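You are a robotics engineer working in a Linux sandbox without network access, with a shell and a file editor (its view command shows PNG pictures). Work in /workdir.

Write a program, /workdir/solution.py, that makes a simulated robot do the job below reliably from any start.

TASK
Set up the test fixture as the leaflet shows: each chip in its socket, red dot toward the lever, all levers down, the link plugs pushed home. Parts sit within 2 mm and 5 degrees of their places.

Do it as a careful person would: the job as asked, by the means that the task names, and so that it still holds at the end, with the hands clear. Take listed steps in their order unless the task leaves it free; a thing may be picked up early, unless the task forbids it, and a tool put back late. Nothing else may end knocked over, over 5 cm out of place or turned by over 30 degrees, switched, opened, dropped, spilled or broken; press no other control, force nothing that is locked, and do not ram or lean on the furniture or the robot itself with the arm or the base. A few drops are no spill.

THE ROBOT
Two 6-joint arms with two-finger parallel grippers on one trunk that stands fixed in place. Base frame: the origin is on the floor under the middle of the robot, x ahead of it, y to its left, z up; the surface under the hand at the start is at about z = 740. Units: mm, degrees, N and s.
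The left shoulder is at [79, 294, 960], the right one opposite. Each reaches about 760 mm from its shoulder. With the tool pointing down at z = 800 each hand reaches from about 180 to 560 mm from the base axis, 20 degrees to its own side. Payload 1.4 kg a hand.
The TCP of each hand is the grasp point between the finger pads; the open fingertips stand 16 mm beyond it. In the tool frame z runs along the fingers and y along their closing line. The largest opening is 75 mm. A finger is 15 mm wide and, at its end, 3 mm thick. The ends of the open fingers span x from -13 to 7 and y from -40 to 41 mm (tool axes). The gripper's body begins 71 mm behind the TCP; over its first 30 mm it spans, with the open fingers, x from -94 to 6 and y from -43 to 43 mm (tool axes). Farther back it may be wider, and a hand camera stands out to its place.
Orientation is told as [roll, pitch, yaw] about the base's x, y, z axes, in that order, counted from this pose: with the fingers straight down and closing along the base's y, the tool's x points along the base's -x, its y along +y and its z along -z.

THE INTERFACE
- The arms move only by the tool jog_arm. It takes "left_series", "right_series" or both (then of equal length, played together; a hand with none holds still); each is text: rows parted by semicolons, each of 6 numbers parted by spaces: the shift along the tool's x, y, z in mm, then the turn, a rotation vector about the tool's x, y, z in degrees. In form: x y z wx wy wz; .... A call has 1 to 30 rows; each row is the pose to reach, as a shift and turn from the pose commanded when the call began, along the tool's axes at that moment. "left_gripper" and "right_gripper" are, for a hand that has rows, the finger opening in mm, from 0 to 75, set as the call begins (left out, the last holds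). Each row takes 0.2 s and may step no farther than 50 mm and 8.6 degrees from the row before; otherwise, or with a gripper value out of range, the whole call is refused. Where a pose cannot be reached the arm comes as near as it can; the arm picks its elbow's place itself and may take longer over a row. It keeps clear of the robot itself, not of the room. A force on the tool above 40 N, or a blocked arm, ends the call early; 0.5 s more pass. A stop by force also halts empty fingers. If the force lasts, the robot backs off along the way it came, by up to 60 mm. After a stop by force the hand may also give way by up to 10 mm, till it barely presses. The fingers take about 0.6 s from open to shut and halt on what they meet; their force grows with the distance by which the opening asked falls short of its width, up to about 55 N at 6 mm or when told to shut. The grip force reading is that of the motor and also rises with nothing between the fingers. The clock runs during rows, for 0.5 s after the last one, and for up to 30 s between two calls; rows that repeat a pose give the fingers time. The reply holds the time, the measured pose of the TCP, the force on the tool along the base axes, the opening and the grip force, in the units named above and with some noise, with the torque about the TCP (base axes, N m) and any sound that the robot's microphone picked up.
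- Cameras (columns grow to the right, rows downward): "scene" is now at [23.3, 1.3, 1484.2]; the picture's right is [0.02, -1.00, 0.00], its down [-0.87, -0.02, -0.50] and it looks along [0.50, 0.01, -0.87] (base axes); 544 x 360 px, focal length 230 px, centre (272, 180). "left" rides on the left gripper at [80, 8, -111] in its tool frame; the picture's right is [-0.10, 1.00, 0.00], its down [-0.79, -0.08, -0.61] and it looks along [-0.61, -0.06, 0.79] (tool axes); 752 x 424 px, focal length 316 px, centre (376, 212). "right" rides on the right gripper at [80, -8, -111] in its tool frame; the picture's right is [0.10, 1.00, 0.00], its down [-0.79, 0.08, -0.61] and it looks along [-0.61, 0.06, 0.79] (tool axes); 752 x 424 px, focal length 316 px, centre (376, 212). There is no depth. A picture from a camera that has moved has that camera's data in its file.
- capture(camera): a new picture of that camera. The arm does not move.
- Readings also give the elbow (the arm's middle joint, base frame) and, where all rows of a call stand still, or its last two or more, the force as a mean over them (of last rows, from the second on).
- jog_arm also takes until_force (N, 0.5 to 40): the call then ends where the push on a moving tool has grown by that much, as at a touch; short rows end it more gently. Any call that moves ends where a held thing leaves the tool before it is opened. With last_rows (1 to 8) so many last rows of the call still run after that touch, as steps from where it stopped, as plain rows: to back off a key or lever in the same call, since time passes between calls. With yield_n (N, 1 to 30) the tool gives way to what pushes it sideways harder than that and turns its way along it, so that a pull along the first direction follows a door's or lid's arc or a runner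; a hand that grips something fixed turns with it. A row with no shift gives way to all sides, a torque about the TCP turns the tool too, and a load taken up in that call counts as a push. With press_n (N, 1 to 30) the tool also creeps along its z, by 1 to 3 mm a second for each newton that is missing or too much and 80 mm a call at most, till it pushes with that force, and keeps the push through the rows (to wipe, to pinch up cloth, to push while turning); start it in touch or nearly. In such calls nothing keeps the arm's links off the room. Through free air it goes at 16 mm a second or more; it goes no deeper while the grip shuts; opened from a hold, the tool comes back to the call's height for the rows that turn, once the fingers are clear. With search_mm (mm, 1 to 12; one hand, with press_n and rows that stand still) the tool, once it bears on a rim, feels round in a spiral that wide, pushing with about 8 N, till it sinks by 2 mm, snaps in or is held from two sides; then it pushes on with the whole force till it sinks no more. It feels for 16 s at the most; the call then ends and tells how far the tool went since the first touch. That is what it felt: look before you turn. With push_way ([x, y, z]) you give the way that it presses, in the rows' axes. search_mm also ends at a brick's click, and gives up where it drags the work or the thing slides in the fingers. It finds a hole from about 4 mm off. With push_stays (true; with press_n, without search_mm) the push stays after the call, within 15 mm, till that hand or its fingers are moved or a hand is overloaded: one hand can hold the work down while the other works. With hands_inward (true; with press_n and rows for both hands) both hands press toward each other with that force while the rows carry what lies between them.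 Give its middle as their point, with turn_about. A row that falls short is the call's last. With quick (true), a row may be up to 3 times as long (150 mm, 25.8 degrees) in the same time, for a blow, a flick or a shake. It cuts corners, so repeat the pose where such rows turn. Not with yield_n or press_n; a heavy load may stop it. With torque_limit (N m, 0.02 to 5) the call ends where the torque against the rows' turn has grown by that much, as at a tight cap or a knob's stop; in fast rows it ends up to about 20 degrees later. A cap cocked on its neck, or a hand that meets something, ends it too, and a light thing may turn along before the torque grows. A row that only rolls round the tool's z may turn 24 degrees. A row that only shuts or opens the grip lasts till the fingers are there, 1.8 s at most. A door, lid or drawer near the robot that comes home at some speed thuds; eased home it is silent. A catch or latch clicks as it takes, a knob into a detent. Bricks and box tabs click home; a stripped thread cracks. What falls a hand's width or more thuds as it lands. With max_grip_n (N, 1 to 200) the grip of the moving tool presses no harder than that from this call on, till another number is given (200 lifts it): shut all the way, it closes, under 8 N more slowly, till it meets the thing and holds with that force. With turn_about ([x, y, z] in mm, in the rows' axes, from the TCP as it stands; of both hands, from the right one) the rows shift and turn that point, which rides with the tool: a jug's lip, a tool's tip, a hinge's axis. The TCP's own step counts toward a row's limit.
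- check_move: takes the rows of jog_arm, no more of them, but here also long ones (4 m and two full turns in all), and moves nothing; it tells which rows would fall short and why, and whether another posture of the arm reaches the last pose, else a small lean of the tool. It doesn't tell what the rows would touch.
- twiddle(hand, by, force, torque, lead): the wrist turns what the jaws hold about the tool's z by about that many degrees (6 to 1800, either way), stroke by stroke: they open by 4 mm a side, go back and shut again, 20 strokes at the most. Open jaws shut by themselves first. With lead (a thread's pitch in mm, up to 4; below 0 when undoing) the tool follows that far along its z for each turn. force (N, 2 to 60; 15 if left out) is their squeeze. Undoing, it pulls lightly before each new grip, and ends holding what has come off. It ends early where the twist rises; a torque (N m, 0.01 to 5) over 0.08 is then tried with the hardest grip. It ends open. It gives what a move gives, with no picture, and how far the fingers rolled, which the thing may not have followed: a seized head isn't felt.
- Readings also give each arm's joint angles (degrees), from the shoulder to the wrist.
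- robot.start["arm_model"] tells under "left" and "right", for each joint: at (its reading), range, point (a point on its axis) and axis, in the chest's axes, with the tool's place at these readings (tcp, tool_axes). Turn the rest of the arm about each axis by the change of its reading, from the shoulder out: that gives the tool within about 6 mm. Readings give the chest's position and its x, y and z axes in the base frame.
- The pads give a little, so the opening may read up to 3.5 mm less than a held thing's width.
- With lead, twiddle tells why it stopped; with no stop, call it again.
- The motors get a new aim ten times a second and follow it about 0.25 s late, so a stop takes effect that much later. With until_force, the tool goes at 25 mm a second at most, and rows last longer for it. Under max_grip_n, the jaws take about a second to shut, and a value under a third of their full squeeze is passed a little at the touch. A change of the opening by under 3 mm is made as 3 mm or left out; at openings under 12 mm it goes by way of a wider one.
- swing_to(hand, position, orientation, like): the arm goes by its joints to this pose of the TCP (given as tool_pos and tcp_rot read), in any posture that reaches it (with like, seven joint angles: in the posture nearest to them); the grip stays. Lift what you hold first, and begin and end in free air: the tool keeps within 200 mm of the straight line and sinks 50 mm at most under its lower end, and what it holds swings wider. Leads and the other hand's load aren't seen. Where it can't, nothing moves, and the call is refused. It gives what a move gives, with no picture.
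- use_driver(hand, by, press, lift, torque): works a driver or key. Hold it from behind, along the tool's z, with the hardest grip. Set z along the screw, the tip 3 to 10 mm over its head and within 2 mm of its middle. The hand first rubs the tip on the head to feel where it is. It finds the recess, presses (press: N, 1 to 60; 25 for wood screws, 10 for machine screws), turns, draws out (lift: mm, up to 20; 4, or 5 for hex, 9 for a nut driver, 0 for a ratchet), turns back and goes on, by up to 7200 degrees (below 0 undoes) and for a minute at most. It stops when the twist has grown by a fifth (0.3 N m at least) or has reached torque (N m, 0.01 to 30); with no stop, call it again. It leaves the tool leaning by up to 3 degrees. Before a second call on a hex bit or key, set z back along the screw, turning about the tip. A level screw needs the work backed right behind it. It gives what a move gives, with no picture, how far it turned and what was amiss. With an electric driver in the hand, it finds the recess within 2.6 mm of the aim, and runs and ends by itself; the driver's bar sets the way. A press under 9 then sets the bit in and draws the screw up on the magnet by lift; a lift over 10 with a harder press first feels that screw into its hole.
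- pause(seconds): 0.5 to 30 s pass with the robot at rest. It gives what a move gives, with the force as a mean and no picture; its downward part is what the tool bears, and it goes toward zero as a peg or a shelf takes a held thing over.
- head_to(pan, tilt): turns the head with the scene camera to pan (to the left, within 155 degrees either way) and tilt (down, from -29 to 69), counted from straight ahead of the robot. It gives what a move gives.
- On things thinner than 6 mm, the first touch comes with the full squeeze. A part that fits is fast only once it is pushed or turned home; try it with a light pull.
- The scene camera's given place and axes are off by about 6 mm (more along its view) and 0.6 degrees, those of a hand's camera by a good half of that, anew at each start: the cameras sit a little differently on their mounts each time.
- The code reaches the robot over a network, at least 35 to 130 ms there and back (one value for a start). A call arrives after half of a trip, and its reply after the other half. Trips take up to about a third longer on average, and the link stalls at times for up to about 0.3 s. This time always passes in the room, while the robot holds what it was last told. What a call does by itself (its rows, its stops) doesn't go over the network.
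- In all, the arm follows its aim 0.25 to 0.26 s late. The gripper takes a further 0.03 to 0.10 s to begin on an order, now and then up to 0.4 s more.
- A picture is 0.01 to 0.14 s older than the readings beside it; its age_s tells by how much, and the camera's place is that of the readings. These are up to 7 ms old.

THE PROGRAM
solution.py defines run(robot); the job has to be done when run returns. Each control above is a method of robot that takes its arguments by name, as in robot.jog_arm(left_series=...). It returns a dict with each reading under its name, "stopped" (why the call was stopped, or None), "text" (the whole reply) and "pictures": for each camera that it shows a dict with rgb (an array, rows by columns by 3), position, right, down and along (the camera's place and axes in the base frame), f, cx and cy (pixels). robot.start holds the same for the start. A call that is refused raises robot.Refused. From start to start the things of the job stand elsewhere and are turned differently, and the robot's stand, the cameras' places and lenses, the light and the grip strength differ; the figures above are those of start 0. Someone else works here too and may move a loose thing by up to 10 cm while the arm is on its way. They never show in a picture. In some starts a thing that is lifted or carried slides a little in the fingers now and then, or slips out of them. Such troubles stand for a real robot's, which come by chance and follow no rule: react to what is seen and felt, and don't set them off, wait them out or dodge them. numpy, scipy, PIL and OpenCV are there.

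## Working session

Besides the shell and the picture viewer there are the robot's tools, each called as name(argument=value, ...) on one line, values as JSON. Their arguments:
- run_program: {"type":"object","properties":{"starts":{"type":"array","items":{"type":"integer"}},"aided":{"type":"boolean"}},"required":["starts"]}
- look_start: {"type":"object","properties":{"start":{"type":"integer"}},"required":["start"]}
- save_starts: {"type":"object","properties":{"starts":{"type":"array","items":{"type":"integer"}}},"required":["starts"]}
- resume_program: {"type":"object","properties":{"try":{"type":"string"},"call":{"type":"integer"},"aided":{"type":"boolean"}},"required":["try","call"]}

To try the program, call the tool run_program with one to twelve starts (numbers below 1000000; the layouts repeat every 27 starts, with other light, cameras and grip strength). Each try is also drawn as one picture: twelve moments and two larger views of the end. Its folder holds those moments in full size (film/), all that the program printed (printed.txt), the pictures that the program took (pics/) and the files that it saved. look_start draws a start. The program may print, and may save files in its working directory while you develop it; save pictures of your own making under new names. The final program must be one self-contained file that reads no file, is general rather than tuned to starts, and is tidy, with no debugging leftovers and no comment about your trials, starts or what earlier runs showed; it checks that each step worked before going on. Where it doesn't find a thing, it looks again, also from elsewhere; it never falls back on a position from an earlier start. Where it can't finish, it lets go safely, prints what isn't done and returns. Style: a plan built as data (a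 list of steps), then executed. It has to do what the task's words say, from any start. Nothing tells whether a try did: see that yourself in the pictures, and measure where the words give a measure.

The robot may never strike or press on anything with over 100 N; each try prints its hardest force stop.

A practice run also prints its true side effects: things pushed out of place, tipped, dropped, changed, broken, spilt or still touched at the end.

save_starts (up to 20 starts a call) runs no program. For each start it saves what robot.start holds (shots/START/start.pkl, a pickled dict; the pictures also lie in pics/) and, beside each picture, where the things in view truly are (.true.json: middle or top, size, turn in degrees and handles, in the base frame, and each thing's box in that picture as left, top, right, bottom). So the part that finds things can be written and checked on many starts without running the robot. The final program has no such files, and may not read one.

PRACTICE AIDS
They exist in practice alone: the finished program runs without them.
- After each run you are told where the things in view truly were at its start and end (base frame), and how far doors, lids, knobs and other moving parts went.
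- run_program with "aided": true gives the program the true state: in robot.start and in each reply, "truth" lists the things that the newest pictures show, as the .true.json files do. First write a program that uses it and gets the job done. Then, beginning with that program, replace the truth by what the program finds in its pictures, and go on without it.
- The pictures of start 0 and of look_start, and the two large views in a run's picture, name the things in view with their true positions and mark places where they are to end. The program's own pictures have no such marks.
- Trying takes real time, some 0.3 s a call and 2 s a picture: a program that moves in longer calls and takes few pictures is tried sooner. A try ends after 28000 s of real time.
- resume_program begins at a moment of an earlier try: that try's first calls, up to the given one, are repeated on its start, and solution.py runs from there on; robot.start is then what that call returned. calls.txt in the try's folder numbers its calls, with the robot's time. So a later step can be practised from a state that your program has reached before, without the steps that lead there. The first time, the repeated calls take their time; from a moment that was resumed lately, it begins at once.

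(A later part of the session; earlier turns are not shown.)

run_program(starts=[149,151,152,154,155,158,159,160,162,161,156,157])

```text
start 149: the program ran to its end; ended at 1268 s after 804 calls; force stops 0; side effects: none; picture: runs/032_start149/film.png
truly, at the start (base frame, mm): white chip middle [500.0, 262.0, 755.0], turned -82.0 degrees; purple chip middle [414.0, 298.0, 755.0], turned 98.0 degrees; grey chip middle [507.0, 214.0, 755.0], turned -82.0 degrees; purple chip middle [427.0, 203.0, 755.0], turned -82.0 degrees; white chip middle [421.0, 251.0, 755.0], turned 98.0 degrees; grey chip middle [493.0, 309.0, 755.0], turned -82.0 degrees; red link plug middle [668.0, -227.0, 746.0], turned -48.0 degrees; yellow link plug middle [373.0, -130.0, 746.0], turned 121.0 degrees; blue link plug middle [358.0, -226.0, 746.0], turned -144.0 degrees; white link plug middle [324.0, -312.0, 746.0], turned 56.0 degrees; socket two lever middle [454.0, 69.0, 801.0], turned to 0.0 degrees (shut 90.0, open 0.0); socket five lever middle [454.0, -81.0, 801.0], turned to 0.0 degrees (shut 90.0, open 0.0); socket four lever middle [454.0, -31.0, 801.0], turned to 0.0 degrees (shut 90.0, open 0.0); socket six lever middle [454.0, -131.0, 801.0], turned to 0.0 degrees (shut 90.0, open 0.0); chip rest middle [460.0, 256.0, 748.0], turned -82.0 degrees; socket three lever middle [454.0, 19.0, 801.0], turned to 0.0 degrees (shut 90.0, open 0.0)
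truly, at the end (base frame, mm): white chip middle [484.0, 105.0, 785.0], turned -90.0 degrees; purple chip middle [485.0, -45.0, 785.0], turned -90.0 degrees; grey chip middle [485.0, -145.0, 785.0], turned -90.0 degrees; purple chip middle [484.0, 55.0, 785.0], turned -90.0 degrees; white chip middle [484.0, -95.0, 785.0], turned -90.0 degrees; grey chip middle [484.0, 5.0, 785.0], turned -90.0 degrees; red link plug middle [565.0, 105.0, 779.0], turned 90.0 degrees; yellow link plug middle [565.0, 5.0, 779.0], turned 90.0 degrees; blue link plug middle [565.0, -45.0, 779.0], turned 90.0 degrees; white link plug middle [565.0, -145.0, 779.0], turned 90.0 degrees; chip rest middle [460.0, 257.0, 748.0], turned -82.0 degrees; plug holder middle [490.0, -300.0, 751.0], turned -90.0 degrees; socket six lever middle [434.0, -131.0, 781.0], turned to 90.0 degrees (shut 90.0, open 0.0); socket five lever middle [434.0, -81.0, 781.0], turned to 90.0 degrees (shut 90.0, open 0.0); socket two lever middle [434.0, 69.0, 782.0], turned to 86.5 degrees (shut 90.0, open 0.0)
truly, parts that move: socket two lever turns from 90 (shut) to 0 (open) degrees: 0 at the start, 0 to 86.5 on the way, 86.5 at the end; socket five lever turns from 90 (shut) to 0 (open) degrees: 0 at the start, 0 to 90 on the way, 90 at the end; socket four lever turns from 90 (shut) to 0 (open) degrees: 0 at the start, 0 to 90 on the way, 90 at the end; socket six lever turns from 90 (shut) to 0 (open) degrees: 0 at the start, 0 to 90 on the way, 90 at the end; socket three lever turns from 90 (shut) to 0 (open) degrees: 0 at the start, 0 to 90 on the way, 90 at the end; socket one lever turns from 90 (shut) to 0 (open) degrees: 0 at the start, 0 to 90 on the way, 90 at the end
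The fixture is set up.

start 151: the program ran to its end; ended at 1305 s after 807 calls; force stops 0; side effects: none; picture: runs/032_start151/film.png
truly, at the start (base frame, mm): white chip middle [581.0, 314.0, 755.0], turned -76.0 degrees; purple chip middle [492.0, 341.0, 755.0], turned 104.0 degrees; grey chip middle [593.0, 267.0, 755.0], turned -76.0 degrees; purple chip middle [515.0, 248.0, 755.0], turned -76.0 degrees; white chip middle [503.0, 294.0, 755.0], turned 104.0 degrees; grey chip middle [569.0, 360.0, 755.0], turned -76.0 degrees; red link plug middle [352.0, -134.0, 746.0], turned -153.0 degrees; yellow link plug middle [362.0, -66.0, 746.0], turned -145.0 degrees; white link plug middle [331.0, -319.0, 750.0], turned -49.0 degrees; socket five lever middle [454.0, -81.0, 801.0], turned to 0.0 degrees (shut 90.0, open 0.0); socket four lever middle [454.0, -31.0, 801.0], turned to 0.0 degrees (shut 90.0, open 0.0); socket six lever middle [454.0, -131.0, 801.0], turned to 0.0 degrees (shut 90.0, open 0.0); socket three lever middle [454.0, 19.0, 801.0], turned to 0.0 degrees (shut 90.0, open 0.0); socket two lever middle [454.0, 69.0, 801.0], turned to 0.0 degrees (shut 90.0, open 0.0); socket one lever middle [454.0, 119.0, 801.0], turned to 0.0 degrees (shut 90.0, open 0.0); plug holder middle [407.0, -304.0, 751.0], turned -51.0 degrees
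truly, at the end (base frame, mm): white chip middle [485.0, 105.0, 785.0], turned -90.0 degrees; purple chip middle [484.0, -45.0, 785.0], turned -90.0 degrees; grey chip middle [484.0, 5.0, 785.0], turned -90.0 degrees; purple chip middle [484.0, 56.0, 785.0], turned -90.0 degrees; white chip middle [484.0, -95.0, 785.0], turned -90.0 degrees; grey chip middle [485.0, -145.0, 785.0], turned -90.0 degrees; red link plug middle [565.0, 105.0, 779.0], turned 90.0 degrees; yellow link plug middle [565.0, 5.0, 779.0], turned 90.0 degrees; blue link plug middle [565.0, -45.0, 779.0], turned 90.0 degrees; white link plug middle [565.0, -145.0, 779.0], turned 90.0 degrees; plug holder middle [407.0, -305.0, 751.0], turned -51.0 degrees; chip rest middle [542.0, 305.0, 748.0], turned -76.0 degrees; socket six lever middle [434.0, -131.0, 781.0], turned to 90.0 degrees (shut 90.0, open 0.0)
truly, parts that move: socket five lever turns from 90 (shut) to 0 (open) degrees: 0 at the start, 0 to 90 on the way, 90 at the end; socket four lever turns from 90 (shut) to 0 (open) degrees: 0 at the start, 0 to 90 on the way, 90 at the end; socket six lever turns from 90 (shut) to 0 (open) degrees: 0 at the start, 0 to 90 on the way, 90 at the end; socket three lever turns from 90 (shut) to 0 (open) degrees: 0 at the start, 0 to 90 on the way, 90 at the end; socket two lever turns from 90 (shut) to 0 (open) degrees: 0 at the start, 0 to 90 on the way, 90 at the end; socket one lever turns from 90 (shut) to 0 (open) degrees: 0 at the start, 0 to 90 on the way, 90 at the end
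The fixture is set up.

start 152: the program ran to its end; ended at 1280 s after 803 calls; force stops 0; side effects: none; picture: runs/032_start152/film.png
truly, at the start (base frame, mm): white chip middle [570.0, 200.0, 755.0], turned -77.0 degrees; purple chip middle [481.0, 229.0, 755.0], turned 103.0 degrees; grey chip middle [581.0, 153.0, 755.0], turned -77.0 degrees; purple chip middle [503.0, 135.0, 755.0], turned -77.0 degrees; white chip middle [492.0, 182.0, 755.0], turned 103.0 degrees; grey chip middle [559.0, 247.0, 755.0], turned -77.0 degrees; red link plug middle [660.0, -246.0, 746.0], turned -15.0 degrees; yellow link plug middle [330.0, -292.0, 746.0], turned -108.0 degrees; blue link plug middle [653.0, -330.0, 746.0], turned 20.0 degrees; white link plug middle [643.0, -131.0, 746.0], turned -38.0 degrees; socket four lever middle [454.0, -131.0, 801.0], turned to 0.0 degrees (shut 90.0, open 0.0); socket three lever middle [454.0, -81.0, 801.0], turned to 0.0 degrees (shut 90.0, open 0.0); socket five lever middle [454.0, -181.0, 801.0], turned to 0.0 degrees (shut 90.0, open 0.0); socket two lever middle [454.0, -31.0, 801.0], turned to 0.0 degrees (shut 90.0, open 0.0); socket six lever middle [454.0, -231.0, 801.0], turned to 0.0 degrees (shut 90.0, open 0.0); socket one lever middle [454.0, 19.0, 801.0], turned to 0.0 degrees (shut 90.0, open 0.0)
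truly, at the end (base frame, mm): white chip middle [485.0, 5.0, 785.0], turned -90.0 degrees; purple chip middle [484.0, -145.0, 785.0], turned -91.0 degrees; grey chip middle [485.0, -245.0, 785.0], turned -90.0 degrees; purple chip middle [484.0, -46.0, 785.0], turned -90.0 degrees; white chip middle [484.0, -195.0, 785.0], turned -90.0 degrees; grey chip middle [484.0, -95.0, 785.0], turned -90.0 degrees; red link plug middle [565.0, 5.0, 779.0], turned 90.0 degrees; yellow link plug middle [565.0, -95.0, 779.0], turned 90.0 degrees; blue link plug middle [565.0, -145.0, 779.0], turned 90.0 degrees; white link plug middle [565.0, -245.0, 779.0], turned 90.0 degrees; socket six lever middle [434.0, -231.0, 781.0], turned to 90.0 degrees (shut 90.0, open 0.0); plug holder middle [490.0, -400.0, 751.0], turned -90.0 degrees; socket five lever middle [434.0, -181.0, 781.0], turned to 90.0 degrees (shut 90.0, open 0.0); socket four lever middle [434.0, -131.0, 781.0], turned to 90.0 degrees (shut 90.0, open 0.0); chip rest middle [530.0, 192.0, 748.0], turned -78.0 degrees
truly, parts that move: socket four lever turns from 90 (shut) to 0 (open) degrees: 0 at the start, 0 to 90 on the way, 90 at the end; socket three lever turns from 90 (shut) to 0 (open) degrees: 0 at the start, 0 to 90 on the way, 90 at the end; socket five lever turns from 90 (shut) to 0 (open) degrees: 0 at the start, 0 to 90 on the way, 90 at the end; socket two lever turns from 90 (shut) to 0 (open) degrees: 0 at the start, 0 to 90 on the way, 90 at the end; socket six lever turns from 90 (shut) to 0 (open) degrees: 0 at the start, 0 to 90 on the way, 90 at the end; socket one lever turns from 90 (shut) to 0 (open) degrees: 0 at the start, 0 to 87.6 on the way, 87.6 at the end
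The fixture is set up.

start 154: the program ran to its end; ended at 1253 s after 754 calls; force stops 0; side effects: none; picture: runs/032_start154/film.png
truly, at the start (base frame, mm): white chip middle [544.0, 115.0, 755.0], turned -92.0 degrees; purple chip middle [466.0, 166.0, 755.0], turned 88.0 degrees; grey chip middle [542.0, 67.0, 755.0], turned -92.0 degrees; purple chip middle [462.0, 70.0, 755.0], turned -92.0 degrees; white chip middle [464.0, 118.0, 755.0], turned 88.0 degrees; grey chip middle [546.0, 163.0, 755.0], turned -92.0 degrees; red link plug middle [630.0, -219.0, 746.0], turned -99.0 degrees; blue link plug middle [363.0, -273.0, 746.0], turned -93.0 degrees; white link plug middle [417.0, -431.0, 747.0], turned -153.0 degrees; socket four lever middle [454.0, -182.0, 801.0], turned to 0.0 degrees (shut 90.0, open 0.0); socket five lever middle [454.0, -231.0, 801.0], turned to 0.0 degrees (shut 90.0, open 0.0); socket three lever middle [454.0, -131.0, 801.0], turned to 0.0 degrees (shut 90.0, open 0.0); socket six lever middle [454.0, -281.0, 801.0], turned to 0.0 degrees (shut 90.0, open 0.0); socket two lever middle [454.0, -82.0, 801.0], turned to 0.0 degrees (shut 90.0, open 0.0); socket one lever middle [454.0, -31.0, 801.0], turned to 0.0 degrees (shut 90.0, open 0.0); plug holder middle [446.0, -482.0, 751.0], turned -99.0 degrees
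truly, at the end (base frame, mm): white chip middle [484.0, -44.0, 785.0], turned -90.0 degrees; purple chip middle [485.0, -195.0, 785.0], turned -90.0 degrees; grey chip middle [484.0, -295.0, 785.0], turned -90.0 degrees; purple chip middle [484.0, -95.0, 785.0], turned -90.0 degrees; white chip middle [485.0, -245.0, 785.0], turned -90.0 degrees; grey chip middle [485.0, -145.0, 785.0], turned -90.0 degrees; red link plug middle [565.0, -45.0, 779.0], turned 90.0 degrees; yellow link plug middle [565.0, -145.0, 779.0], turned 90.0 degrees; blue link plug middle [565.0, -195.0, 779.0], turned 90.0 degrees; white link plug middle [565.0, -295.0, 779.0], turned 90.0 degrees; socket six lever middle [434.0, -281.0, 781.0], turned to 90.0 degrees (shut 90.0, open 0.0); plug holder middle [446.0, -482.0, 751.0], turned -99.0 degrees; socket five lever middle [434.0, -231.0, 781.0], turned to 90.0 degrees (shut 90.0, open 0.0); socket four lever middle [434.0, -182.0, 781.0], turned to 90.0 degrees (shut 90.0, open 0.0); socket three lever middle [434.0, -131.0, 781.0], turned to 90.0 degrees (shut 90.0, open 0.0); socket two lever middle [434.0, -82.0, 781.0], turned to 90.0 degrees (shut 90.0, open 0.0)
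truly, parts that move: socket four lever turns from 90 (shut) to 0 (open) degrees: 0 at the start, 0 to 90 on the way, 90 at the end; socket five lever turns from 90 (shut) to 0 (open) degrees: 0 at the start, 0 to 90 on the way, 90 at the end; socket three lever turns from 90 (shut) to 0 (open) degrees: 0 at the start, 0 to 90 on the way, 90 at the end; socket six lever turns from 90 (shut) to 0 (open) degrees: 0 at the start, 0 to 90 on the way, 90 at the end; socket two lever turns from 90 (shut) to 0 (open) degrees: 0 at the start, 0 to 90 on the way, 90 at the end; socket one lever turns from 90 (shut) to 0 (open) degrees: 0 at the start, 0 to 90 on the way, 90 at the end
The fixture is set up.

start 155: the program ran to its end; ended at 1349 s after 836 calls; force stops 0; side effects: none; picture: runs/032_start155/film.png
truly, at the start (base frame, mm): white chip middle [429.0, 219.0, 755.0], turned -75.0 degrees; purple chip middle [339.0, 244.0, 755.0], turned 105.0 degrees; grey chip middle [441.0, 172.0, 755.0], turned -75.0 degrees; purple chip middle [364.0, 151.0, 755.0], turned -75.0 degrees; white chip middle [351.0, 198.0, 755.0], turned 105.0 degrees; grey chip middle [416.0, 265.0, 755.0], turned -75.0 degrees; red link plug middle [686.0, -318.0, 746.0], turned -72.0 degrees; yellow link plug middle [399.0, -329.0, 746.0], turned 72.0 degrees; blue link plug middle [675.0, -201.0, 746.0], turned -1.0 degrees; white link plug middle [616.0, -332.0, 746.0], turned -41.0 degrees; socket one lever middle [454.0, 19.0, 801.0], turned to 0.0 degrees (shut 90.0, open 0.0); socket four lever middle [454.0, -131.0, 801.0], turned to 0.0 degrees (shut 90.0, open 0.0); socket five lever middle [454.0, -181.0, 801.0], turned to 0.0 degrees (shut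 90.0, open 0.0); socket three lever middle [454.0, -81.0, 801.0], turned to 0.0 degrees (shut 90.0, open 0.0); chip rest middle [390.0, 208.0, 748.0], turned -75.0 degrees; socket six lever middle [454.0, -231.0, 801.0], turned to 0.0 degrees (shut 90.0, open 0.0)
truly, at the end (base frame, mm): white chip middle [485.0, 5.0, 785.0], turned -90.0 degrees; purple chip middle [484.0, -145.0, 785.0], turned -91.0 degrees; grey chip middle [484.0, -95.0, 785.0], turned -89.0 degrees; purple chip middle [483.0, -45.0, 785.0], turned -90.0 degrees; white chip middle [484.0, -195.0, 785.0], turned -90.0 degrees; grey chip middle [484.0, -245.0, 785.0], turned -91.0 degrees; red link plug middle [565.0, 5.0, 779.0], turned 90.0 degrees; yellow link plug middle [565.0, -95.0, 779.0], turned 90.0 degrees; blue link plug middle [565.0, -145.0, 779.0], turned 90.0 degrees; white link plug middle [565.0, -245.0, 779.0], turned 90.0 degrees; socket six lever middle [434.0, -231.0, 781.0], turned to 90.0 degrees (shut 90.0, open 0.0); plug holder middle [490.0, -400.0, 751.0], turned -90.0 degrees; chip rest middle [389.0, 209.0, 748.0], turned -74.0 degrees; socket five lever middle [434.0, -181.0, 781.0], turned to 90.0 degrees (shut 90.0, open 0.0); socket four lever middle [434.0, -131.0, 781.0], turned to 90.0 degrees (shut 90.0, open 0.0)
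truly, parts that move: socket one lever turns from 90 (shut) to 0 (open) degrees: 0 at the start, 0 to 90 on the way, 90 at the end; socket four lever turns from 90 (shut) to 0 (open) degrees: 0 at the start, 0 to 90 on the way, 90 at the end; socket five lever turns from 90 (shut) to 0 (open) degrees: 0 at the start, 0 to 90 on the way, 90 at the end; socket three lever turns from 90 (shut) to 0 (open) degrees: 0 at the start, 0 to 90 on the way, 90 at the end; socket six lever turns from 90 (shut) to 0 (open) degrees: 0 at the start, 0 to 90 on the way, 90 at the end; socket two lever turns from 90 (shut) to 0 (open) degrees: 0 at the start, 0 to 90 on the way, 90 at the end
The fixture is set up.

start 158: the program ran to its end; ended at 1244 s after 769 calls; force stops 0; side effects: none; picture: runs/032_start158/film.png
truly, at the start (base frame, mm): white chip middle [458.0, 313.0, 755.0], turned -64.0 degrees; purple chip middle [365.0, 321.0, 755.0], turned 116.0 degrees; grey chip middle [480.0, 270.0, 755.0], turned -64.0 degrees; purple chip middle [408.0, 235.0, 755.0], turned -64.0 degrees; white chip middle [387.0, 278.0, 755.0], turned 116.0 degrees; grey chip middle [437.0, 356.0, 755.0], turned -64.0 degrees; red link plug middle [664.0, -121.0, 746.0], turned -112.0 degrees; yellow link plug middle [675.0, -273.0, 746.0], turned 133.0 degrees; blue link plug middle [432.0, -315.0, 750.0], turned 51.0 degrees; white link plug middle [619.0, -189.0, 746.0], turned 0.0 degrees; socket one lever middle [454.0, 169.0, 801.0], turned to 0.0 degrees (shut 90.0, open 0.0); socket two lever middle [454.0, 119.0, 801.0], turned to 0.0 degrees (shut 90.0, open 0.0); chip rest middle [423.0, 295.0, 748.0], turned -64.0 degrees; socket four lever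 middle [454.0, 19.0, 801.0], turned to 0.0 degrees (shut 90.0, open 0.0); socket five lever middle [454.0, -31.0, 801.0], turned to 0.0 degrees (shut 90.0, open 0.0); plug holder middle [448.0, -262.0, 751.0], turned -61.0 degrees
truly, at the end (base frame, mm): white chip middle [484.0, 155.0, 785.0], turned -90.0 degrees; purple chip middle [484.0, 5.0, 785.0], turned -90.0 degrees; grey chip middle [484.0, 55.0, 785.0], turned -90.0 degrees; purple chip middle [484.0, 105.0, 785.0], turned -90.0 degrees; white chip middle [485.0, -45.0, 785.0], turned -90.0 degrees; grey chip middle [484.0, -95.0, 785.0], turned -90.0 degrees; red link plug middle [565.0, 155.0, 779.0], turned 90.0 degrees; yellow link plug middle [565.0, 55.0, 779.0], turned 90.0 degrees; blue link plug middle [565.0, 5.0, 779.0], turned 90.0 degrees; white link plug middle [565.0, -95.0, 779.0], turned 90.0 degrees; chip rest middle [421.0, 297.0, 748.0], turned -64.0 degrees; plug holder middle [448.0, -262.0, 751.0], turned -61.0 degrees
truly, parts that move: socket one lever turns from 90 (shut) to 0 (open) degrees: 0 at the start, 0 to 90 on the way, 90 at the end; socket two lever turns from 90 (shut) to 0 (open) degrees: 0 at the start, 0 to 90 on the way, 90 at the end; socket four lever turns from 90 (shut) to 0 (open) degrees: 0 at the start, 0 to 90 on the way, 90 at the end; socket five lever turns from 90 (shut) to 0 (open) degrees: 0 at the start, 0 to 90 on the way, 90 at the end; socket six lever turns from 90 (shut) to 0 (open) degrees: 0 at the start, 0 to 89.3 on the way, 89.3 at the end; socket three lever turns from 90 (shut) to 0 (open) degrees: 0 at the start, 0 to 90 on the way, 90 at the end
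The fixture is set up.

start 159: the program ran to its end; ended at 1143 s after 699 calls; force stops 0; side effects: none; picture: runs/032_start159/film.png
truly, at the start (base frame, mm): white chip middle [499.0, 463.0, 755.0], turned -86.0 degrees; purple chip middle [415.0, 505.0, 755.0], turned 94.0 degrees; grey chip middle [502.0, 415.0, 755.0], turned -86.0 degrees; purple chip middle [423.0, 409.0, 755.0], turned -86.0 degrees; white chip middle [419.0, 457.0, 755.0], turned 94.0 degrees; grey chip middle [495.0, 511.0, 755.0], turned -86.0 degrees; red link plug middle [475.0, -243.0, 746.0], turned 38.0 degrees; yellow link plug middle [366.0, -82.0, 746.0], turned 81.0 degrees; blue link plug middle [623.0, -102.0, 746.0], turned -109.0 degrees; white link plug middle [648.0, 54.0, 746.0], turned -14.0 degrees; plug holder middle [490.0, -150.0, 751.0], turned -90.0 degrees; chip rest middle [459.0, 460.0, 748.0], turned -86.0 degrees
truly, at the end (base frame, mm): white chip middle [484.0, 255.0, 785.0], turned -90.0 degrees; purple chip middle [484.0, 105.0, 785.0], turned -90.0 degrees; grey chip middle [485.0, 155.0, 785.0], turned -90.0 degrees; purple chip middle [484.0, 205.0, 785.0], turned -90.0 degrees; white chip middle [485.0, 55.0, 785.0], turned -90.0 degrees; grey chip middle [484.0, 5.0, 785.0], turned -90.0 degrees; red link plug middle [565.0, 255.0, 779.0], turned 90.0 degrees; yellow link plug middle [565.0, 155.0, 779.0], turned 90.0 degrees; blue link plug middle [565.0, 105.0, 779.0], turned 90.0 degrees; white link plug middle [565.0, 5.0, 779.0], turned 90.0 degrees; chip rest middle [459.0, 460.0, 748.0], turned -85.0 degrees; plug holder middle [490.0, -150.0, 751.0], turned -90.0 degrees
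truly, parts that move: socket three lever turns from 90 (shut) to 0 (open) degrees: 0 at the start, 0 to 90 on the way, 90 at the end; socket four lever turns from 90 (shut) to 0 (open) degrees: 0 at the start, 0 to 90 on the way, 90 at the end; socket five lever turns from 90 (shut) to 0 (open) degrees: 0 at the start, 0 to 90 on the way, 90 at the end; socket six lever turns from 90 (shut) to 0 (open) degrees: 0 at the start, 0 to 90 on the way, 90 at the end; socket two lever turns from 90 (shut) to 0 (open) degrees: 0 at the start, 0 to 90 on the way, 90 at the end; socket one lever turns from 90 (shut) to 0 (open) degrees: 0 at the start, 0 to 90 on the way, 90 at the end
The fixture is set up.

start 160: the program ran to its end; ended at 1503 s after 987 calls; force stops 0; side effects: none; picture: runs/032_start160/film.png
truly, at the start (base frame, mm): grey chip middle [237.0, 534.0, 755.0], turned -16.0 degrees; purple chip middle [214.0, 458.0, 755.0], turned -16.0 degrees; red link plug middle [324.0, 173.0, 746.0], turned 73.0 degrees; yellow link plug middle [663.0, 154.0, 747.0], turned -139.0 degrees; blue link plug middle [470.0, 431.0, 746.0], turned 122.0 degrees; white link plug middle [465.0, 85.0, 746.0], turned -106.0 degrees; socket one lever middle [273.0, 369.0, 801.0], turned to 0.0 degrees (shut 90.0, open 0.0); socket two lever middle [308.0, 334.0, 801.0], turned to 0.0 degrees (shut 90.0, open 0.0); socket three lever middle [343.0, 299.0, 801.0], turned to 0.0 degrees (shut 90.0, open 0.0); socket four lever middle [379.0, 263.0, 801.0], turned to 0.0 degrees (shut 90.0, open 0.0); socket five lever middle [414.0, 228.0, 801.0], turned to 0.0 degrees (shut 90.0, open 0.0); socket six lever middle [449.0, 193.0, 801.0], turned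 to 0.0 degrees (shut 90.0, open 0.0); chip rest middle [179.0, 510.0, 748.0], turned -16.0 degrees; leaflet middle [689.0, 461.0, 873.0], turned -57.0 degrees
truly, at the end (base frame, mm): white chip middle [304.0, 381.0, 785.0], turned -45.0 degrees; purple chip middle [410.0, 275.0, 785.0], turned -45.0 degrees; grey chip middle [375.0, 311.0, 785.0], turned -45.0 degrees; purple chip middle [339.0, 345.0, 785.0], turned -44.0 degrees; white chip middle [445.0, 240.0, 785.0], turned -45.0 degrees; grey chip middle [481.0, 204.0, 785.0], turned -45.0 degrees; red link plug middle [331.0, 145.0, 746.0], turned 45.0 degrees; yellow link plug middle [431.0, 368.0, 779.0], turned 135.0 degrees; blue link plug middle [467.0, 332.0, 779.0], turned 135.0 degrees; white link plug middle [537.0, 262.0, 779.0], turned 135.0 degrees; socket four lever middle [365.0, 249.0, 781.0], turned to 90.0 degrees (shut 90.0, open 0.0); chip rest middle [179.0, 510.0, 748.0], turned -16.0 degrees; socket five lever middle [400.0, 214.0, 781.0], turned to 90.0 degrees (shut 90.0, open 0.0); socket six lever middle [435.0, 179.0, 781.0], turned to 90.0 degrees (shut 90.0, open 0.0); leaflet middle [689.0, 461.0, 873.0], turned -57.0 degrees
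truly, parts that move: socket one lever turns from 90 (shut) to 0 (open) degrees: 0 at the start, 0 to 90 on the way, 90 at the end; socket two lever turns from 90 (shut) to 0 (open) degrees: 0 at the start, 0 to 90 on the way, 90 at the end; socket three lever turns from 90 (shut) to 0 (open) degrees: 0 at the start, 0 to 90 on the way, 90 at the end; socket four lever turns from 90 (shut) to 0 (open) degrees: 0 at the start, 0 to 90 on the way, 90 at the end; socket five lever turns from 90 (shut) to 0 (open) degrees: 0 at the start, 0 to 90 on the way, 90 at the end; socket six lever turns from 90 (shut) to 0 (open) degrees: 0 at the start, 0 to 90 on the way, 90 at the end
Not done: red plug home in jack A (the red plug does not go in)

start 162: the program ran to its end; ended at 1170 s after 742 calls; force stops 0; side effects: none; picture: runs/032_start162/film.png
truly, at the start (base frame, mm): white chip middle [497.0, 237.0, 755.0], turned -101.0 degrees; purple chip middle [428.0, 300.0, 755.0], turned 79.0 degrees; grey chip middle [488.0, 190.0, 755.0], turned -101.0 degrees; purple chip middle [409.0, 206.0, 755.0], turned -101.0 degrees; white chip middle [419.0, 253.0, 755.0], turned 79.0 degrees; grey chip middle [507.0, 285.0, 755.0], turned -101.0 degrees; red link plug middle [368.0, -70.0, 746.0], turned -13.0 degrees; yellow link plug middle [343.0, -196.0, 746.0], turned -134.0 degrees; white link plug middle [572.0, -446.0, 746.0], turned 28.0 degrees; socket five lever middle [454.0, -131.0, 801.0], turned to 0.0 degrees (shut 90.0, open 0.0); socket four lever middle [454.0, -82.0, 801.0], turned to 0.0 degrees (shut 90.0, open 0.0); socket six lever middle [454.0, -181.0, 801.0], turned to 0.0 degrees (shut 90.0, open 0.0); socket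 three lever middle [454.0, -31.0, 801.0], turned to 0.0 degrees (shut 90.0, open 0.0); socket two lever middle [454.0, 19.0, 801.0], turned to 0.0 degrees (shut 90.0, open 0.0); socket one lever middle [454.0, 69.0, 801.0], turned to 0.0 degrees (shut 90.0, open 0.0); plug holder middle [490.0, -350.0, 751.0], turned -90.0 degrees
truly, at the end (base frame, mm): white chip middle [484.0, 56.0, 785.0], turned -90.0 degrees; purple chip middle [484.0, -95.0, 785.0], turned -90.0 degrees; grey chip middle [484.0, -45.0, 785.0], turned -91.0 degrees; purple chip middle [485.0, 5.0, 785.0], turned -90.0 degrees; white chip middle [484.0, -145.0, 785.0], turned -90.0 degrees; grey chip middle [484.0, -195.0, 785.0], turned -90.0 degrees; red link plug middle [565.0, 55.0, 779.0], turned 90.0 degrees; yellow link plug middle [565.0, -45.0, 779.0], turned 90.0 degrees; blue link plug middle [565.0, -95.0, 779.0], turned 90.0 degrees; white link plug middle [565.0, -195.0, 779.0], turned 90.0 degrees; plug holder middle [490.0, -350.0, 751.0], turned -90.0 degrees; socket six lever middle [434.0, -181.0, 781.0], turned to 90.0 degrees (shut 90.0, open 0.0); chip rest middle [458.0, 245.0, 748.0], turned -101.0 degrees; socket five lever middle [434.0, -131.0, 781.0], turned to 90.0 degrees (shut 90.0, open 0.0); socket four lever middle [434.0, -82.0, 781.0], turned to 90.0 degrees (shut 90.0, open 0.0)
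truly, parts that move: socket five lever turns from 90 (shut) to 0 (open) degrees: 0 at the start, 0 to 90 on the way, 90 at the end; socket four lever turns from 90 (shut) to 0 (open) degrees: 0 at the start, 0 to 90 on the way, 90 at the end; socket six lever turns from 90 (shut) to 0 (open) degrees: 0 at the start, 0 to 90 on the way, 90 at the end; socket three lever turns from 90 (shut) to 0 (open) degrees: 0 at the start, 0 to 90 on the way, 90 at the end; socket two lever turns from 90 (shut) to 0 (open) degrees: 0 at the start, 0 to 90 on the way, 90 at the end; socket one lever turns from 90 (shut) to 0 (open) degrees: 0 at the start, 0 to 89 on the way, 88.9 at the end
The fixture is set up.

start 161: the program ran to its end; ended at 1310 s after 798 calls; force stops 0; side effects: none; picture: runs/032_start161/film.png
truly, at the start (base frame, mm): white chip middle [641.0, 285.0, 755.0], turned -83.0 degrees; purple chip middle [555.0, 323.0, 755.0], turned 97.0 degrees; grey chip middle [647.0, 238.0, 755.0], turned -83.0 degrees; purple chip middle [568.0, 228.0, 755.0], turned -83.0 degrees; white chip middle [561.0, 275.0, 755.0], turned 97.0 degrees; grey chip middle [635.0, 333.0, 755.0], turned -83.0 degrees; red link plug middle [403.0, -379.0, 746.0], turned 172.0 degrees; yellow link plug middle [658.0, -29.0, 746.0], turned -38.0 degrees; blue link plug middle [634.0, -196.0, 746.0], turned 44.0 degrees; white link plug middle [322.0, -45.0, 746.0], turned -80.0 degrees; socket six lever middle [454.0, -131.0, 801.0], turned to 0.0 degrees (shut 90.0, open 0.0); socket five lever middle [454.0, -81.0, 801.0], turned to 0.0 degrees (shut 90.0, open 0.0); socket four lever middle [454.0, -31.0, 801.0], turned to 0.0 degrees (shut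 90.0, open 0.0); socket three lever middle [454.0, 19.0, 801.0], turned to 0.0 degrees (shut 90.0, open 0.0); socket two lever middle [454.0, 69.0, 801.0], turned to 0.0 degrees (shut 90.0, open 0.0); socket one lever middle [454.0, 119.0, 801.0], turned to 0.0 degrees (shut 90.0, open 0.0)
truly, at the end (base frame, mm): white chip middle [483.0, -95.0, 785.0], turned -90.0 degrees; purple chip middle [484.0, -45.0, 785.0], turned -90.0 degrees; grey chip middle [484.0, -145.0, 785.0], turned -90.0 degrees; purple chip middle [484.0, 55.0, 785.0], turned -90.0 degrees; white chip middle [484.0, 105.0, 785.0], turned -90.0 degrees; grey chip middle [484.0, 5.0, 785.0], turned -90.0 degrees; red link plug middle [565.0, 105.0, 779.0], turned 90.0 degrees; yellow link plug middle [565.0, 5.0, 779.0], turned 90.0 degrees; blue link plug middle [565.0, -45.0, 779.0], turned 90.0 degrees; white link plug middle [565.0, -145.0, 779.0], turned 90.0 degrees; plug holder middle [490.0, -300.0, 751.0], turned -90.0 degrees; socket six lever middle [434.0, -131.0, 781.0], turned to 90.0 degrees (shut 90.0, open 0.0); socket one lever middle [434.0, 119.0, 781.0], turned to 90.0 degrees (shut 90.0, open 0.0); socket five lever middle [434.0, -81.0, 781.0], turned to 89.2 degrees (shut 90.0, open 0.0); chip rest middle [601.0, 281.0, 748.0], turned -83.0 degrees
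truly, parts that move: socket six lever turns from 90 (shut) to 0 (open) degrees: 0 at the start, 0 to 90 on the way, 90 at the end; socket five lever turns from 90 (shut) to 0 (open) degrees: 0 at the start, 0 to 89.2 on the way, 89.2 at the end; socket four lever turns from 90 (shut) to 0 (open) degrees: 0 at the start, 0 to 90 on the way, 90 at the end; socket three lever turns from 90 (shut) to 0 (open) degrees: 0 at the start, 0 to 90 on the way, 90 at the end; socket two lever turns from 90 (shut) to 0 (open) degrees: 0 at the start, 0 to 90 on the way, 90 at the end; socket one lever turns from 90 (shut) to 0 (open) degrees: 0 at the start, 0 to 90 on the way, 90 at the end
The fixture is set up.

start 156: the program ran to its end; ended at 1372 s after 849 calls; force stops 0; side effects: none; picture: runs/032_start156/film.png
truly, at the start (base frame, mm): white chip middle [600.0, 279.0, 755.0], turned -78.0 degrees; purple chip middle [512.0, 310.0, 755.0], turned 102.0 degrees; grey chip middle [610.0, 232.0, 755.0], turned -78.0 degrees; purple chip middle [532.0, 216.0, 755.0], turned -78.0 degrees; white chip middle [522.0, 263.0, 755.0], turned 102.0 degrees; grey chip middle [590.0, 326.0, 755.0], turned -78.0 degrees; red link plug middle [675.0, -251.0, 746.0], turned 6.0 degrees; yellow link plug middle [620.0, -257.0, 746.0], turned -161.0 degrees; blue link plug middle [378.0, 57.0, 746.0], turned -151.0 degrees; white link plug middle [349.0, -274.0, 746.0], turned 13.0 degrees; socket four lever middle [454.0, -31.0, 801.0], turned to 0.0 degrees (shut 90.0, open 0.0); socket five lever middle [454.0, -81.0, 801.0], turned to 0.0 degrees (shut 90.0, open 0.0); socket three lever middle [454.0, 19.0, 801.0], turned to 0.0 degrees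 (shut 90.0, open 0.0); socket six lever middle [454.0, -131.0, 801.0], turned to 0.0 degrees (shut 90.0, open 0.0); socket two lever middle [454.0, 69.0, 801.0], turned to 0.0 degrees (shut 90.0, open 0.0); socket one lever middle [454.0, 119.0, 801.0], turned to 0.0 degrees (shut 90.0, open 0.0)
truly, at the end (base frame, mm): white chip middle [484.0, 105.0, 785.0], turned -90.0 degrees; purple chip middle [485.0, -45.0, 785.0], turned -90.0 degrees; grey chip middle [485.0, 6.0, 785.0], turned -90.0 degrees; purple chip middle [484.0, 55.0, 785.0], turned -90.0 degrees; white chip middle [484.0, -94.0, 785.0], turned -90.0 degrees; grey chip middle [485.0, -145.0, 785.0], turned -90.0 degrees; red link plug middle [565.0, 105.0, 779.0], turned 90.0 degrees; yellow link plug middle [565.0, 5.0, 779.0], turned 90.0 degrees; blue link plug middle [565.0, -45.0, 779.0], turned 90.0 degrees; white link plug middle [565.0, -145.0, 779.0], turned 90.0 degrees; plug holder middle [490.0, -300.0, 751.0], turned -90.0 degrees; socket six lever middle [434.0, -131.0, 781.0], turned to 90.0 degrees (shut 90.0, open 0.0); chip rest middle [560.0, 272.0, 748.0], turned -78.0 degrees; socket five lever middle [434.0, -81.0, 781.0], turned to 90.0 degrees (shut 90.0, open 0.0)
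truly, parts that move: socket four lever turns from 90 (shut) to 0 (open) degrees: 0 at the start, 0 to 90 on the way, 90 at the end; socket five lever turns from 90 (shut) to 0 (open) degrees: 0 at the start, 0 to 90 on the way, 90 at the end; socket three lever turns from 90 (shut) to 0 (open) degrees: 0 at the start, 0 to 90 on the way, 90 at the end; socket six lever turns from 90 (shut) to 0 (open) degrees: 0 at the start, 0 to 90 on the way, 90 at the end; socket two lever turns from 90 (shut) to 0 (open) degrees: 0 at the start, 0 to 90 on the way, 90 at the end; socket one lever turns from 90 (shut) to 0 (open) degrees: 0 at the start, 0 to 90 on the way, 90 at the end
The fixture is set up.

start 157: the program ran to its end; ended at 1365 s after 794 calls; force stops 0; side effects: none; picture: runs/032_start157/film.png
truly, at the start (base frame, mm): white chip middle [448.0, 255.0, 755.0], turned -96.0 degrees; purple chip middle [373.0, 311.0, 755.0], turned 84.0 degrees; grey chip middle [443.0, 208.0, 755.0], turned -96.0 degrees; purple chip middle [363.0, 215.0, 755.0], turned -96.0 degrees; white chip middle [368.0, 263.0, 755.0], turned 84.0 degrees; grey chip middle [452.0, 303.0, 755.0], turned -96.0 degrees; red link plug middle [622.0, -301.0, 746.0], turned 104.0 degrees; yellow link plug middle [644.0, -187.0, 746.0], turned 26.0 degrees; blue link plug middle [671.0, 0.0, 746.0], turned -98.0 degrees; white link plug middle [700.0, -422.0, 746.0], turned -168.0 degrees; socket one lever middle [454.0, 69.0, 801.0], turned to 0.0 degrees (shut 90.0, open 0.0); chip rest middle [408.0, 259.0, 748.0], turned -96.0 degrees; socket two lever middle [454.0, 19.0, 801.0], turned to 0.0 degrees (shut 90.0, open 0.0); socket three lever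 middle [454.0, -31.0, 801.0], turned to 0.0 degrees (shut 90.0, open 0.0); plug holder middle [490.0, -350.0, 751.0], turned -90.0 degrees; socket four lever middle [454.0, -81.0, 801.0], turned to 0.0 degrees (shut 90.0, open 0.0)
truly, at the end (base frame, mm): white chip middle [484.0, 55.0, 785.0], turned -90.0 degrees; purple chip middle [484.0, -95.0, 785.0], turned -90.0 degrees; grey chip middle [484.0, -45.0, 785.0], turned -90.0 degrees; purple chip middle [484.0, 5.0, 785.0], turned -90.0 degrees; white chip middle [485.0, -145.0, 785.0], turned -90.0 degrees; grey chip middle [484.0, -195.0, 785.0], turned -90.0 degrees; red link plug middle [565.0, 55.0, 779.0], turned 90.0 degrees; yellow link plug middle [565.0, -45.0, 779.0], turned 90.0 degrees; blue link plug middle [565.0, -95.0, 779.0], turned 90.0 degrees; white link plug middle [565.0, -195.0, 779.0], turned 90.0 degrees; plug holder middle [490.0, -350.0, 751.0], turned -90.0 degrees; chip rest middle [408.0, 259.0, 748.0], turned -96.0 degrees; socket six lever middle [434.0, -181.0, 781.0], turned to 90.0 degrees (shut 90.0, open 0.0); socket five lever middle [434.0, -131.0, 781.0], turned to 90.0 degrees (shut 90.0, open 0.0); socket four lever middle [434.0, -81.0, 781.0], turned to 90.0 degrees (shut 90.0, open 0.0)
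truly, parts that move: socket one lever turns from 90 (shut) to 0 (open) degrees: 0 at the start, 0 to 90 on the way, 90 at the end; socket two lever turns from 90 (shut) to 0 (open) degrees: 0 at the start, 0 to 90 on the way, 90 at the end; socket three lever turns from 90 (shut) to 0 (open) degrees: 0 at the start, 0 to 89.8 on the way, 89.8 at the end; socket four lever turns from 90 (shut) to 0 (open) degrees: 0 at the start, 0 to 90 on the way, 90 at the end; socket six lever turns from 90 (shut) to 0 (open) degrees: 0 at the start, 0 to 90 on the way, 90 at the end; socket five lever turns from 90 (shut) to 0 (open) degrees: 0 at the start, 0 to 90 on the way, 90 at the end
The fixture is set up.
```

```bash
cd /workdir; n=$(grep -n "STEP red" runs/032_start160/out.txt | cut -d: -f1); tail -n +$n runs/032_start160/out.txt | grep -E "STEP|TROUBLE|route|stage|hover|rubbed|relaxed|hold|gripped" | sed 's/  */ /g; s/\[ /[/g' | cut -c1-130 | head -90
```

```text
[773] STEP red plug home in jack A
[779] route red 11.87 left 102 [332.31 172.23 743.68] -17.48
[787] gripped 30.6 16
[789] hold 0.44 22 [2.73 -0.83 -0. -0.11 0. -0.44] 30.6 pad [-2.62 0.81 14.62] 89.82
[789] stage 21.32 [296.64 212.56 746.5 ] -75.0
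[791] hold 0.44 22 [2.76 -0.5 -0.01 -0.08 0.01 -0.37] 30.6 pad [-2.63 0.48 14.65] 89.83
[796] route red 21.8 left 90 [298.34 202.75 744.71] -70.85
[803] gripped 29.7 16
[805] hold 0.76 34 [-0.24 -0.05 0.02 -0.04 0.03 -0.06] 29.7 pad [-1.08 0.05 13.17] 89.96
[805] stage 21.31 [296.64 212.56 746.5 ] -75.0
[807] hold 0.76 34 [-0.01 -0.07 0.02 -0.04 0.03 -0.07] 29.7 pad [-1.09 0.07 13.16] 89.99
[812] route red 21.82 left 90 [296.89 200.22 744.89] -74.09
[819] gripped 29.4 16
[821] hold 0.75 33 [-0.03 -0. 0.01 -0.05 0.02 -0.02] 29.4 pad [-0.82 0. 12.96] 89.77
[821] stage 21.31 [296.64 212.56 746.5 ] -75.0
[823] hold 0.75 33 [-0.03 -0.01 0.02 -0.05 0.02 -0.02] 29.4 pad [-0.82 0.01 12.92] 89.8
[828] route red 21.82 left 90 [296.91 199.85 744.83] -74.42
[835] gripped 29.4 16
[837] hold 0.7 30 [-0.56 -0.01 0.01 -0.01 0.02 0.01] 29.4 pad [-0.82 0.01 12.32] 89.81
[837] stage 21.32 [296.64 212.56 746.5 ] -75.0
[839] hold 0.67 29 [-0.04 -0.01 0.01 -0.02 0.03 -0.01] 29.4 pad [-0.81 0.01 12.28] 89.84
[844] route red 21.81 left 90 [299.58 199.15 744.95] -74.72
[851] gripped 29.4 16
[853] hold 0.73 33 [0.05 -0.07 0.02 -0.03 0.03 -0.07] 29.4 pad [-1.14 0.07 13.41] 89.96
[853] stage 21.31 [296.64 212.56 746.5 ] -75.0
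[855] hold 0.73 33 [0. -0.02 0.02 -0.01 0.02 -0.03] 29.4 pad [-1.16 0.02 13.4 ] 89.98
[860] route red 21.8 left 90 [299.09 199.91 744.94] -74.08
[869] gripped 29.4 16
[871] hold 0.73 32 [-0.31 -0.06 0.01 -0.06 0.03 -0.06] 29.4 pad [-0.72 0.06 13. ] 89.9
[871] stage 21.31 [296.64 212.56 746.5 ] -75.0
[873] hold 0.73 32 [0. -0.02 0.01 -0.05 0.03 -0.05] 29.4 pad [-0.73 0.02 12.99] 89.93
[878] route red 21.81 left 90 [299.95 200.08 744.98] -74.53
[888] gripped 29.4 16
[890] hold 0.72 31 [-0.08 0. 0.02 -0.01 0.03 -0. ] 29.4 pad [-1.34 -0. 12.13] 89.41
[890] stage 21.32 [296.64 212.56 746.5 ] -75.0
[892] hold 0.67 29 [0.01 -0.02 0.02 -0.03 0.03 -0.02] 29.4 pad [-1.36 0.02 12.13] 89.44
[897] route red 21.81 left 90 [298.96 199.47 745.02] -74.89
[907] gripped 29.4 16
[909] hold 0.73 33 [-1.12 0.04 0.02 0. 0.02 0.02] 29.4 pad [-0.68 -0.04 13.66] 90.48
[909] stage 21.31 [296.64 212.56 746.5 ] -75.0
[911] hold 0.71 32 [-0.03 -0.04 0.01 -0.04 0.03 -0.05] 29.4 pad [-0.67 0.04 13.63] 90.51
[916] route red 21.81 left 90 [298.17 200.43 744.98] -74.46
[924] gripped 29.4 16
[926] hold 0.74 34 [-0.13 -0.01 0.02 -0.04 0.02 -0.07] 29.4 pad [-1.65 0.01 13.35] 89.94
[926] stage 21.31 [296.64 212.56 746.5 ] -75.0
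[928] hold 0.72 33 [-0.01 -0.03 0.02 -0.03 0.02 -0.07] 29.4 pad [-1.66 0.03 13.33] 89.97
[933] route red 21.81 left 90 [298.61 199.92 745.01] -74.55
[940] gripped 29.4 16
[942] hold 0.66 29 [-0.37 0. 0.01 -0.05 0.02 -0.02] 29.4 pad [-0.71 -0. 12.86] 89.91
[942] stage 21.31 [296.64 212.56 746.5 ] -75.0
[944] hold 0.7 31 [-0. -0.02 0.01 -0.05 0.03 -0.03] 29.4 pad [-0.72 0.02 12.85] 89.94
[949] route red 21.82 left 90 [298.17 199.53 744.87] -74.79
[958] gripped 29.4 16
[960] hold 0.64 28 [0.07 0.08 0.02 -0.01 0.02 0.08] 29.4 pad [-1.16 -0.08 12.84] 90.2
[960] stage 21.32 [296.64 212.56 746.5 ] -75.0
[962] hold 0.7 31 [-0.03 0.05 0.02 -0.02 0.02 0.07] 29.4 pad [-1.16 -0.05 12.81] 90.22
[967] route red 21.82 left 90 [297.24 201.34 744.79] -74.67
[974] gripped 29.4 16
[976] hold 0.78 35 [-0.09 -0.08 0.01 -0.05 0.04 -0.08] 29.4 pad [-1.11 0.08 12.88] 90.06
[976] TROUBLE the red plug does not go in
[976] stage 8.59 [330.81 149.19 746.5 ] -45.0
[978] hold 0.87 39 [0.05 -0.08 0.02 -0.03 0.02 -0.05] 29.4 pad [-1.15 0.08 12.91] 90.08
```

```bash
cd /workdir && for x in "149 2" "152 1"; do set -- $x; awk "/STEP lever $2/{f=1;print;next} /STEP/{f=0} f" runs/032_start$1/out.txt | grep -v "sight\|settled" | sed 's/  */ /g; s/\[ /[/g' | cut -c1-110; done; for s in 149 151 152 154 155 156 157 158 159 160 161 162; do echo $s $(grep TROUBLE runs/032_start$s/out.txt | cut -c1-70 | tr '\n' ';'); done
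```

```text
[320] STEP lever 2 down
[322] lever 1 0.0 0.89 0.23
[328] knob left -15 6.3
[330] turn 5 8.61 [-2.82 0.07 18.63] [4.2 0.4 -1.3] True
[332] turn 5 8.9 [-2.92 -0.02 18.63] [7.3 -1.7 -0.4] True
[334] turn 7 11.35 [-3.74 -0.02 18.61] [7.1 0. 0.6] True
[336] turn 9 31.57 [-10.79 -0.01 17.56] [9.5 -2.1 -0.6] True
[338] turn 9 66.08 [-22.25 0.01 9.87] [9.5 -2. 0.8] True
[340] turn 9 92.63 [-27.46 -0.02 -1.26] [8.6 -2.2 4.8] True
[342] turn 9 97.96 [-27.76 -0.02 -3.88] [4.3 -0.7 10.2] True
[344] turn 9 97.91 [-27.79 -0.04 -3.86] [2.9 -0.1 8. ] True
[349] lever 1 87.0 0.88 0.35
[355] knob left -15 5.9
[357] turn 7 91.54 [-23.01 -0.04 -0.62] [2.4 -1.5 5.9] True
[359] turn 7 91.63 [-23.01 -0.05 -0.65] [1.4 -0.5 6.9] True
[361] turn 9 91.59 [-23.05 -0.07 -0.64] [1.2 -0.2 9.2] True
[366] lever 1 87.0 0.9 0.29
[372] knob left -15 5.9
[374] turn 9 91.1 [-22.21 -0.02 -0.43] [1.7 0.3 8.1] True
[376] turn 9 91.14 [-22.25 -0.03 -0.44] [0.8 0.8 8.8] True
[378] turn 11 91.27 [-22.24 -0.04 -0.49] [2.7 -0.4 11.8] True
[383] lever 1 87.0 0.88 0.29
[343] STEP lever 1 down
[345] lever 0 0.0 0.92 0.17
[351] knob right -15 6.1
[353] turn 5 2.24 [-0.79 -0.01 20.13] [1.1 -2.5 0.7] True
[355] turn 7 2.81 [-0.99 -0.03 20.07] [4.2 -1.5 0.1] True
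[357] turn 9 11.81 [-4.17 -0.04 19.96] [8.3 1.6 0.2] True
[359] turn 9 25.52 [-9.01 -0.03 18.88] [3.6 -3.3 -0.5] True
[361] turn 9 46.06 [-15.85 -0.04 15.27] [7.7 1.1 1.8] True
[363] turn 9 66.22 [-21.55 -0.01 9.5 ] [8. 1.1 3.5] True
[365] turn 9 78.41 [-23.9 -0.05 4.9 ] [3. -1.4 5.1] True
[367] turn 9 89.05 [-25.28 -0.01 0.42] [2.6 -0.8 7.2] True
[369] turn 9 93.07 [-25.46 -0.04 -1.37] [1.8 -0.7 8.6] True
[371] turn 9 94.17 [-25.47 -0.03 -1.86] [0.9 0.6 8.7] True
[376] lever 0 89.0 0.82 0.33
149 [617] TROUBLE the yellow plug is not where it was;
151
152
154
155
156 [655] TROUBLE the right arm was stopped: stopped in row 1 (right hand);[661] TROUBLE the yellow plug is not where it was;
157
158 [640] TROUBLE the white plug is not where it was;
159
160 [589] TROUBLE the left arm finds no clear way;[591] TROUBLE the left arm finds no clear way;[593] TROUBLE the left arm finds no clear way;[595] TROUBLE the left arm finds no clear way;[597] TROUBLE the left arm finds no clear way;[976] TROUBLE the red plug does not go in;
161 [563] TROUBLE the yellow plug is not where it was;
162
```

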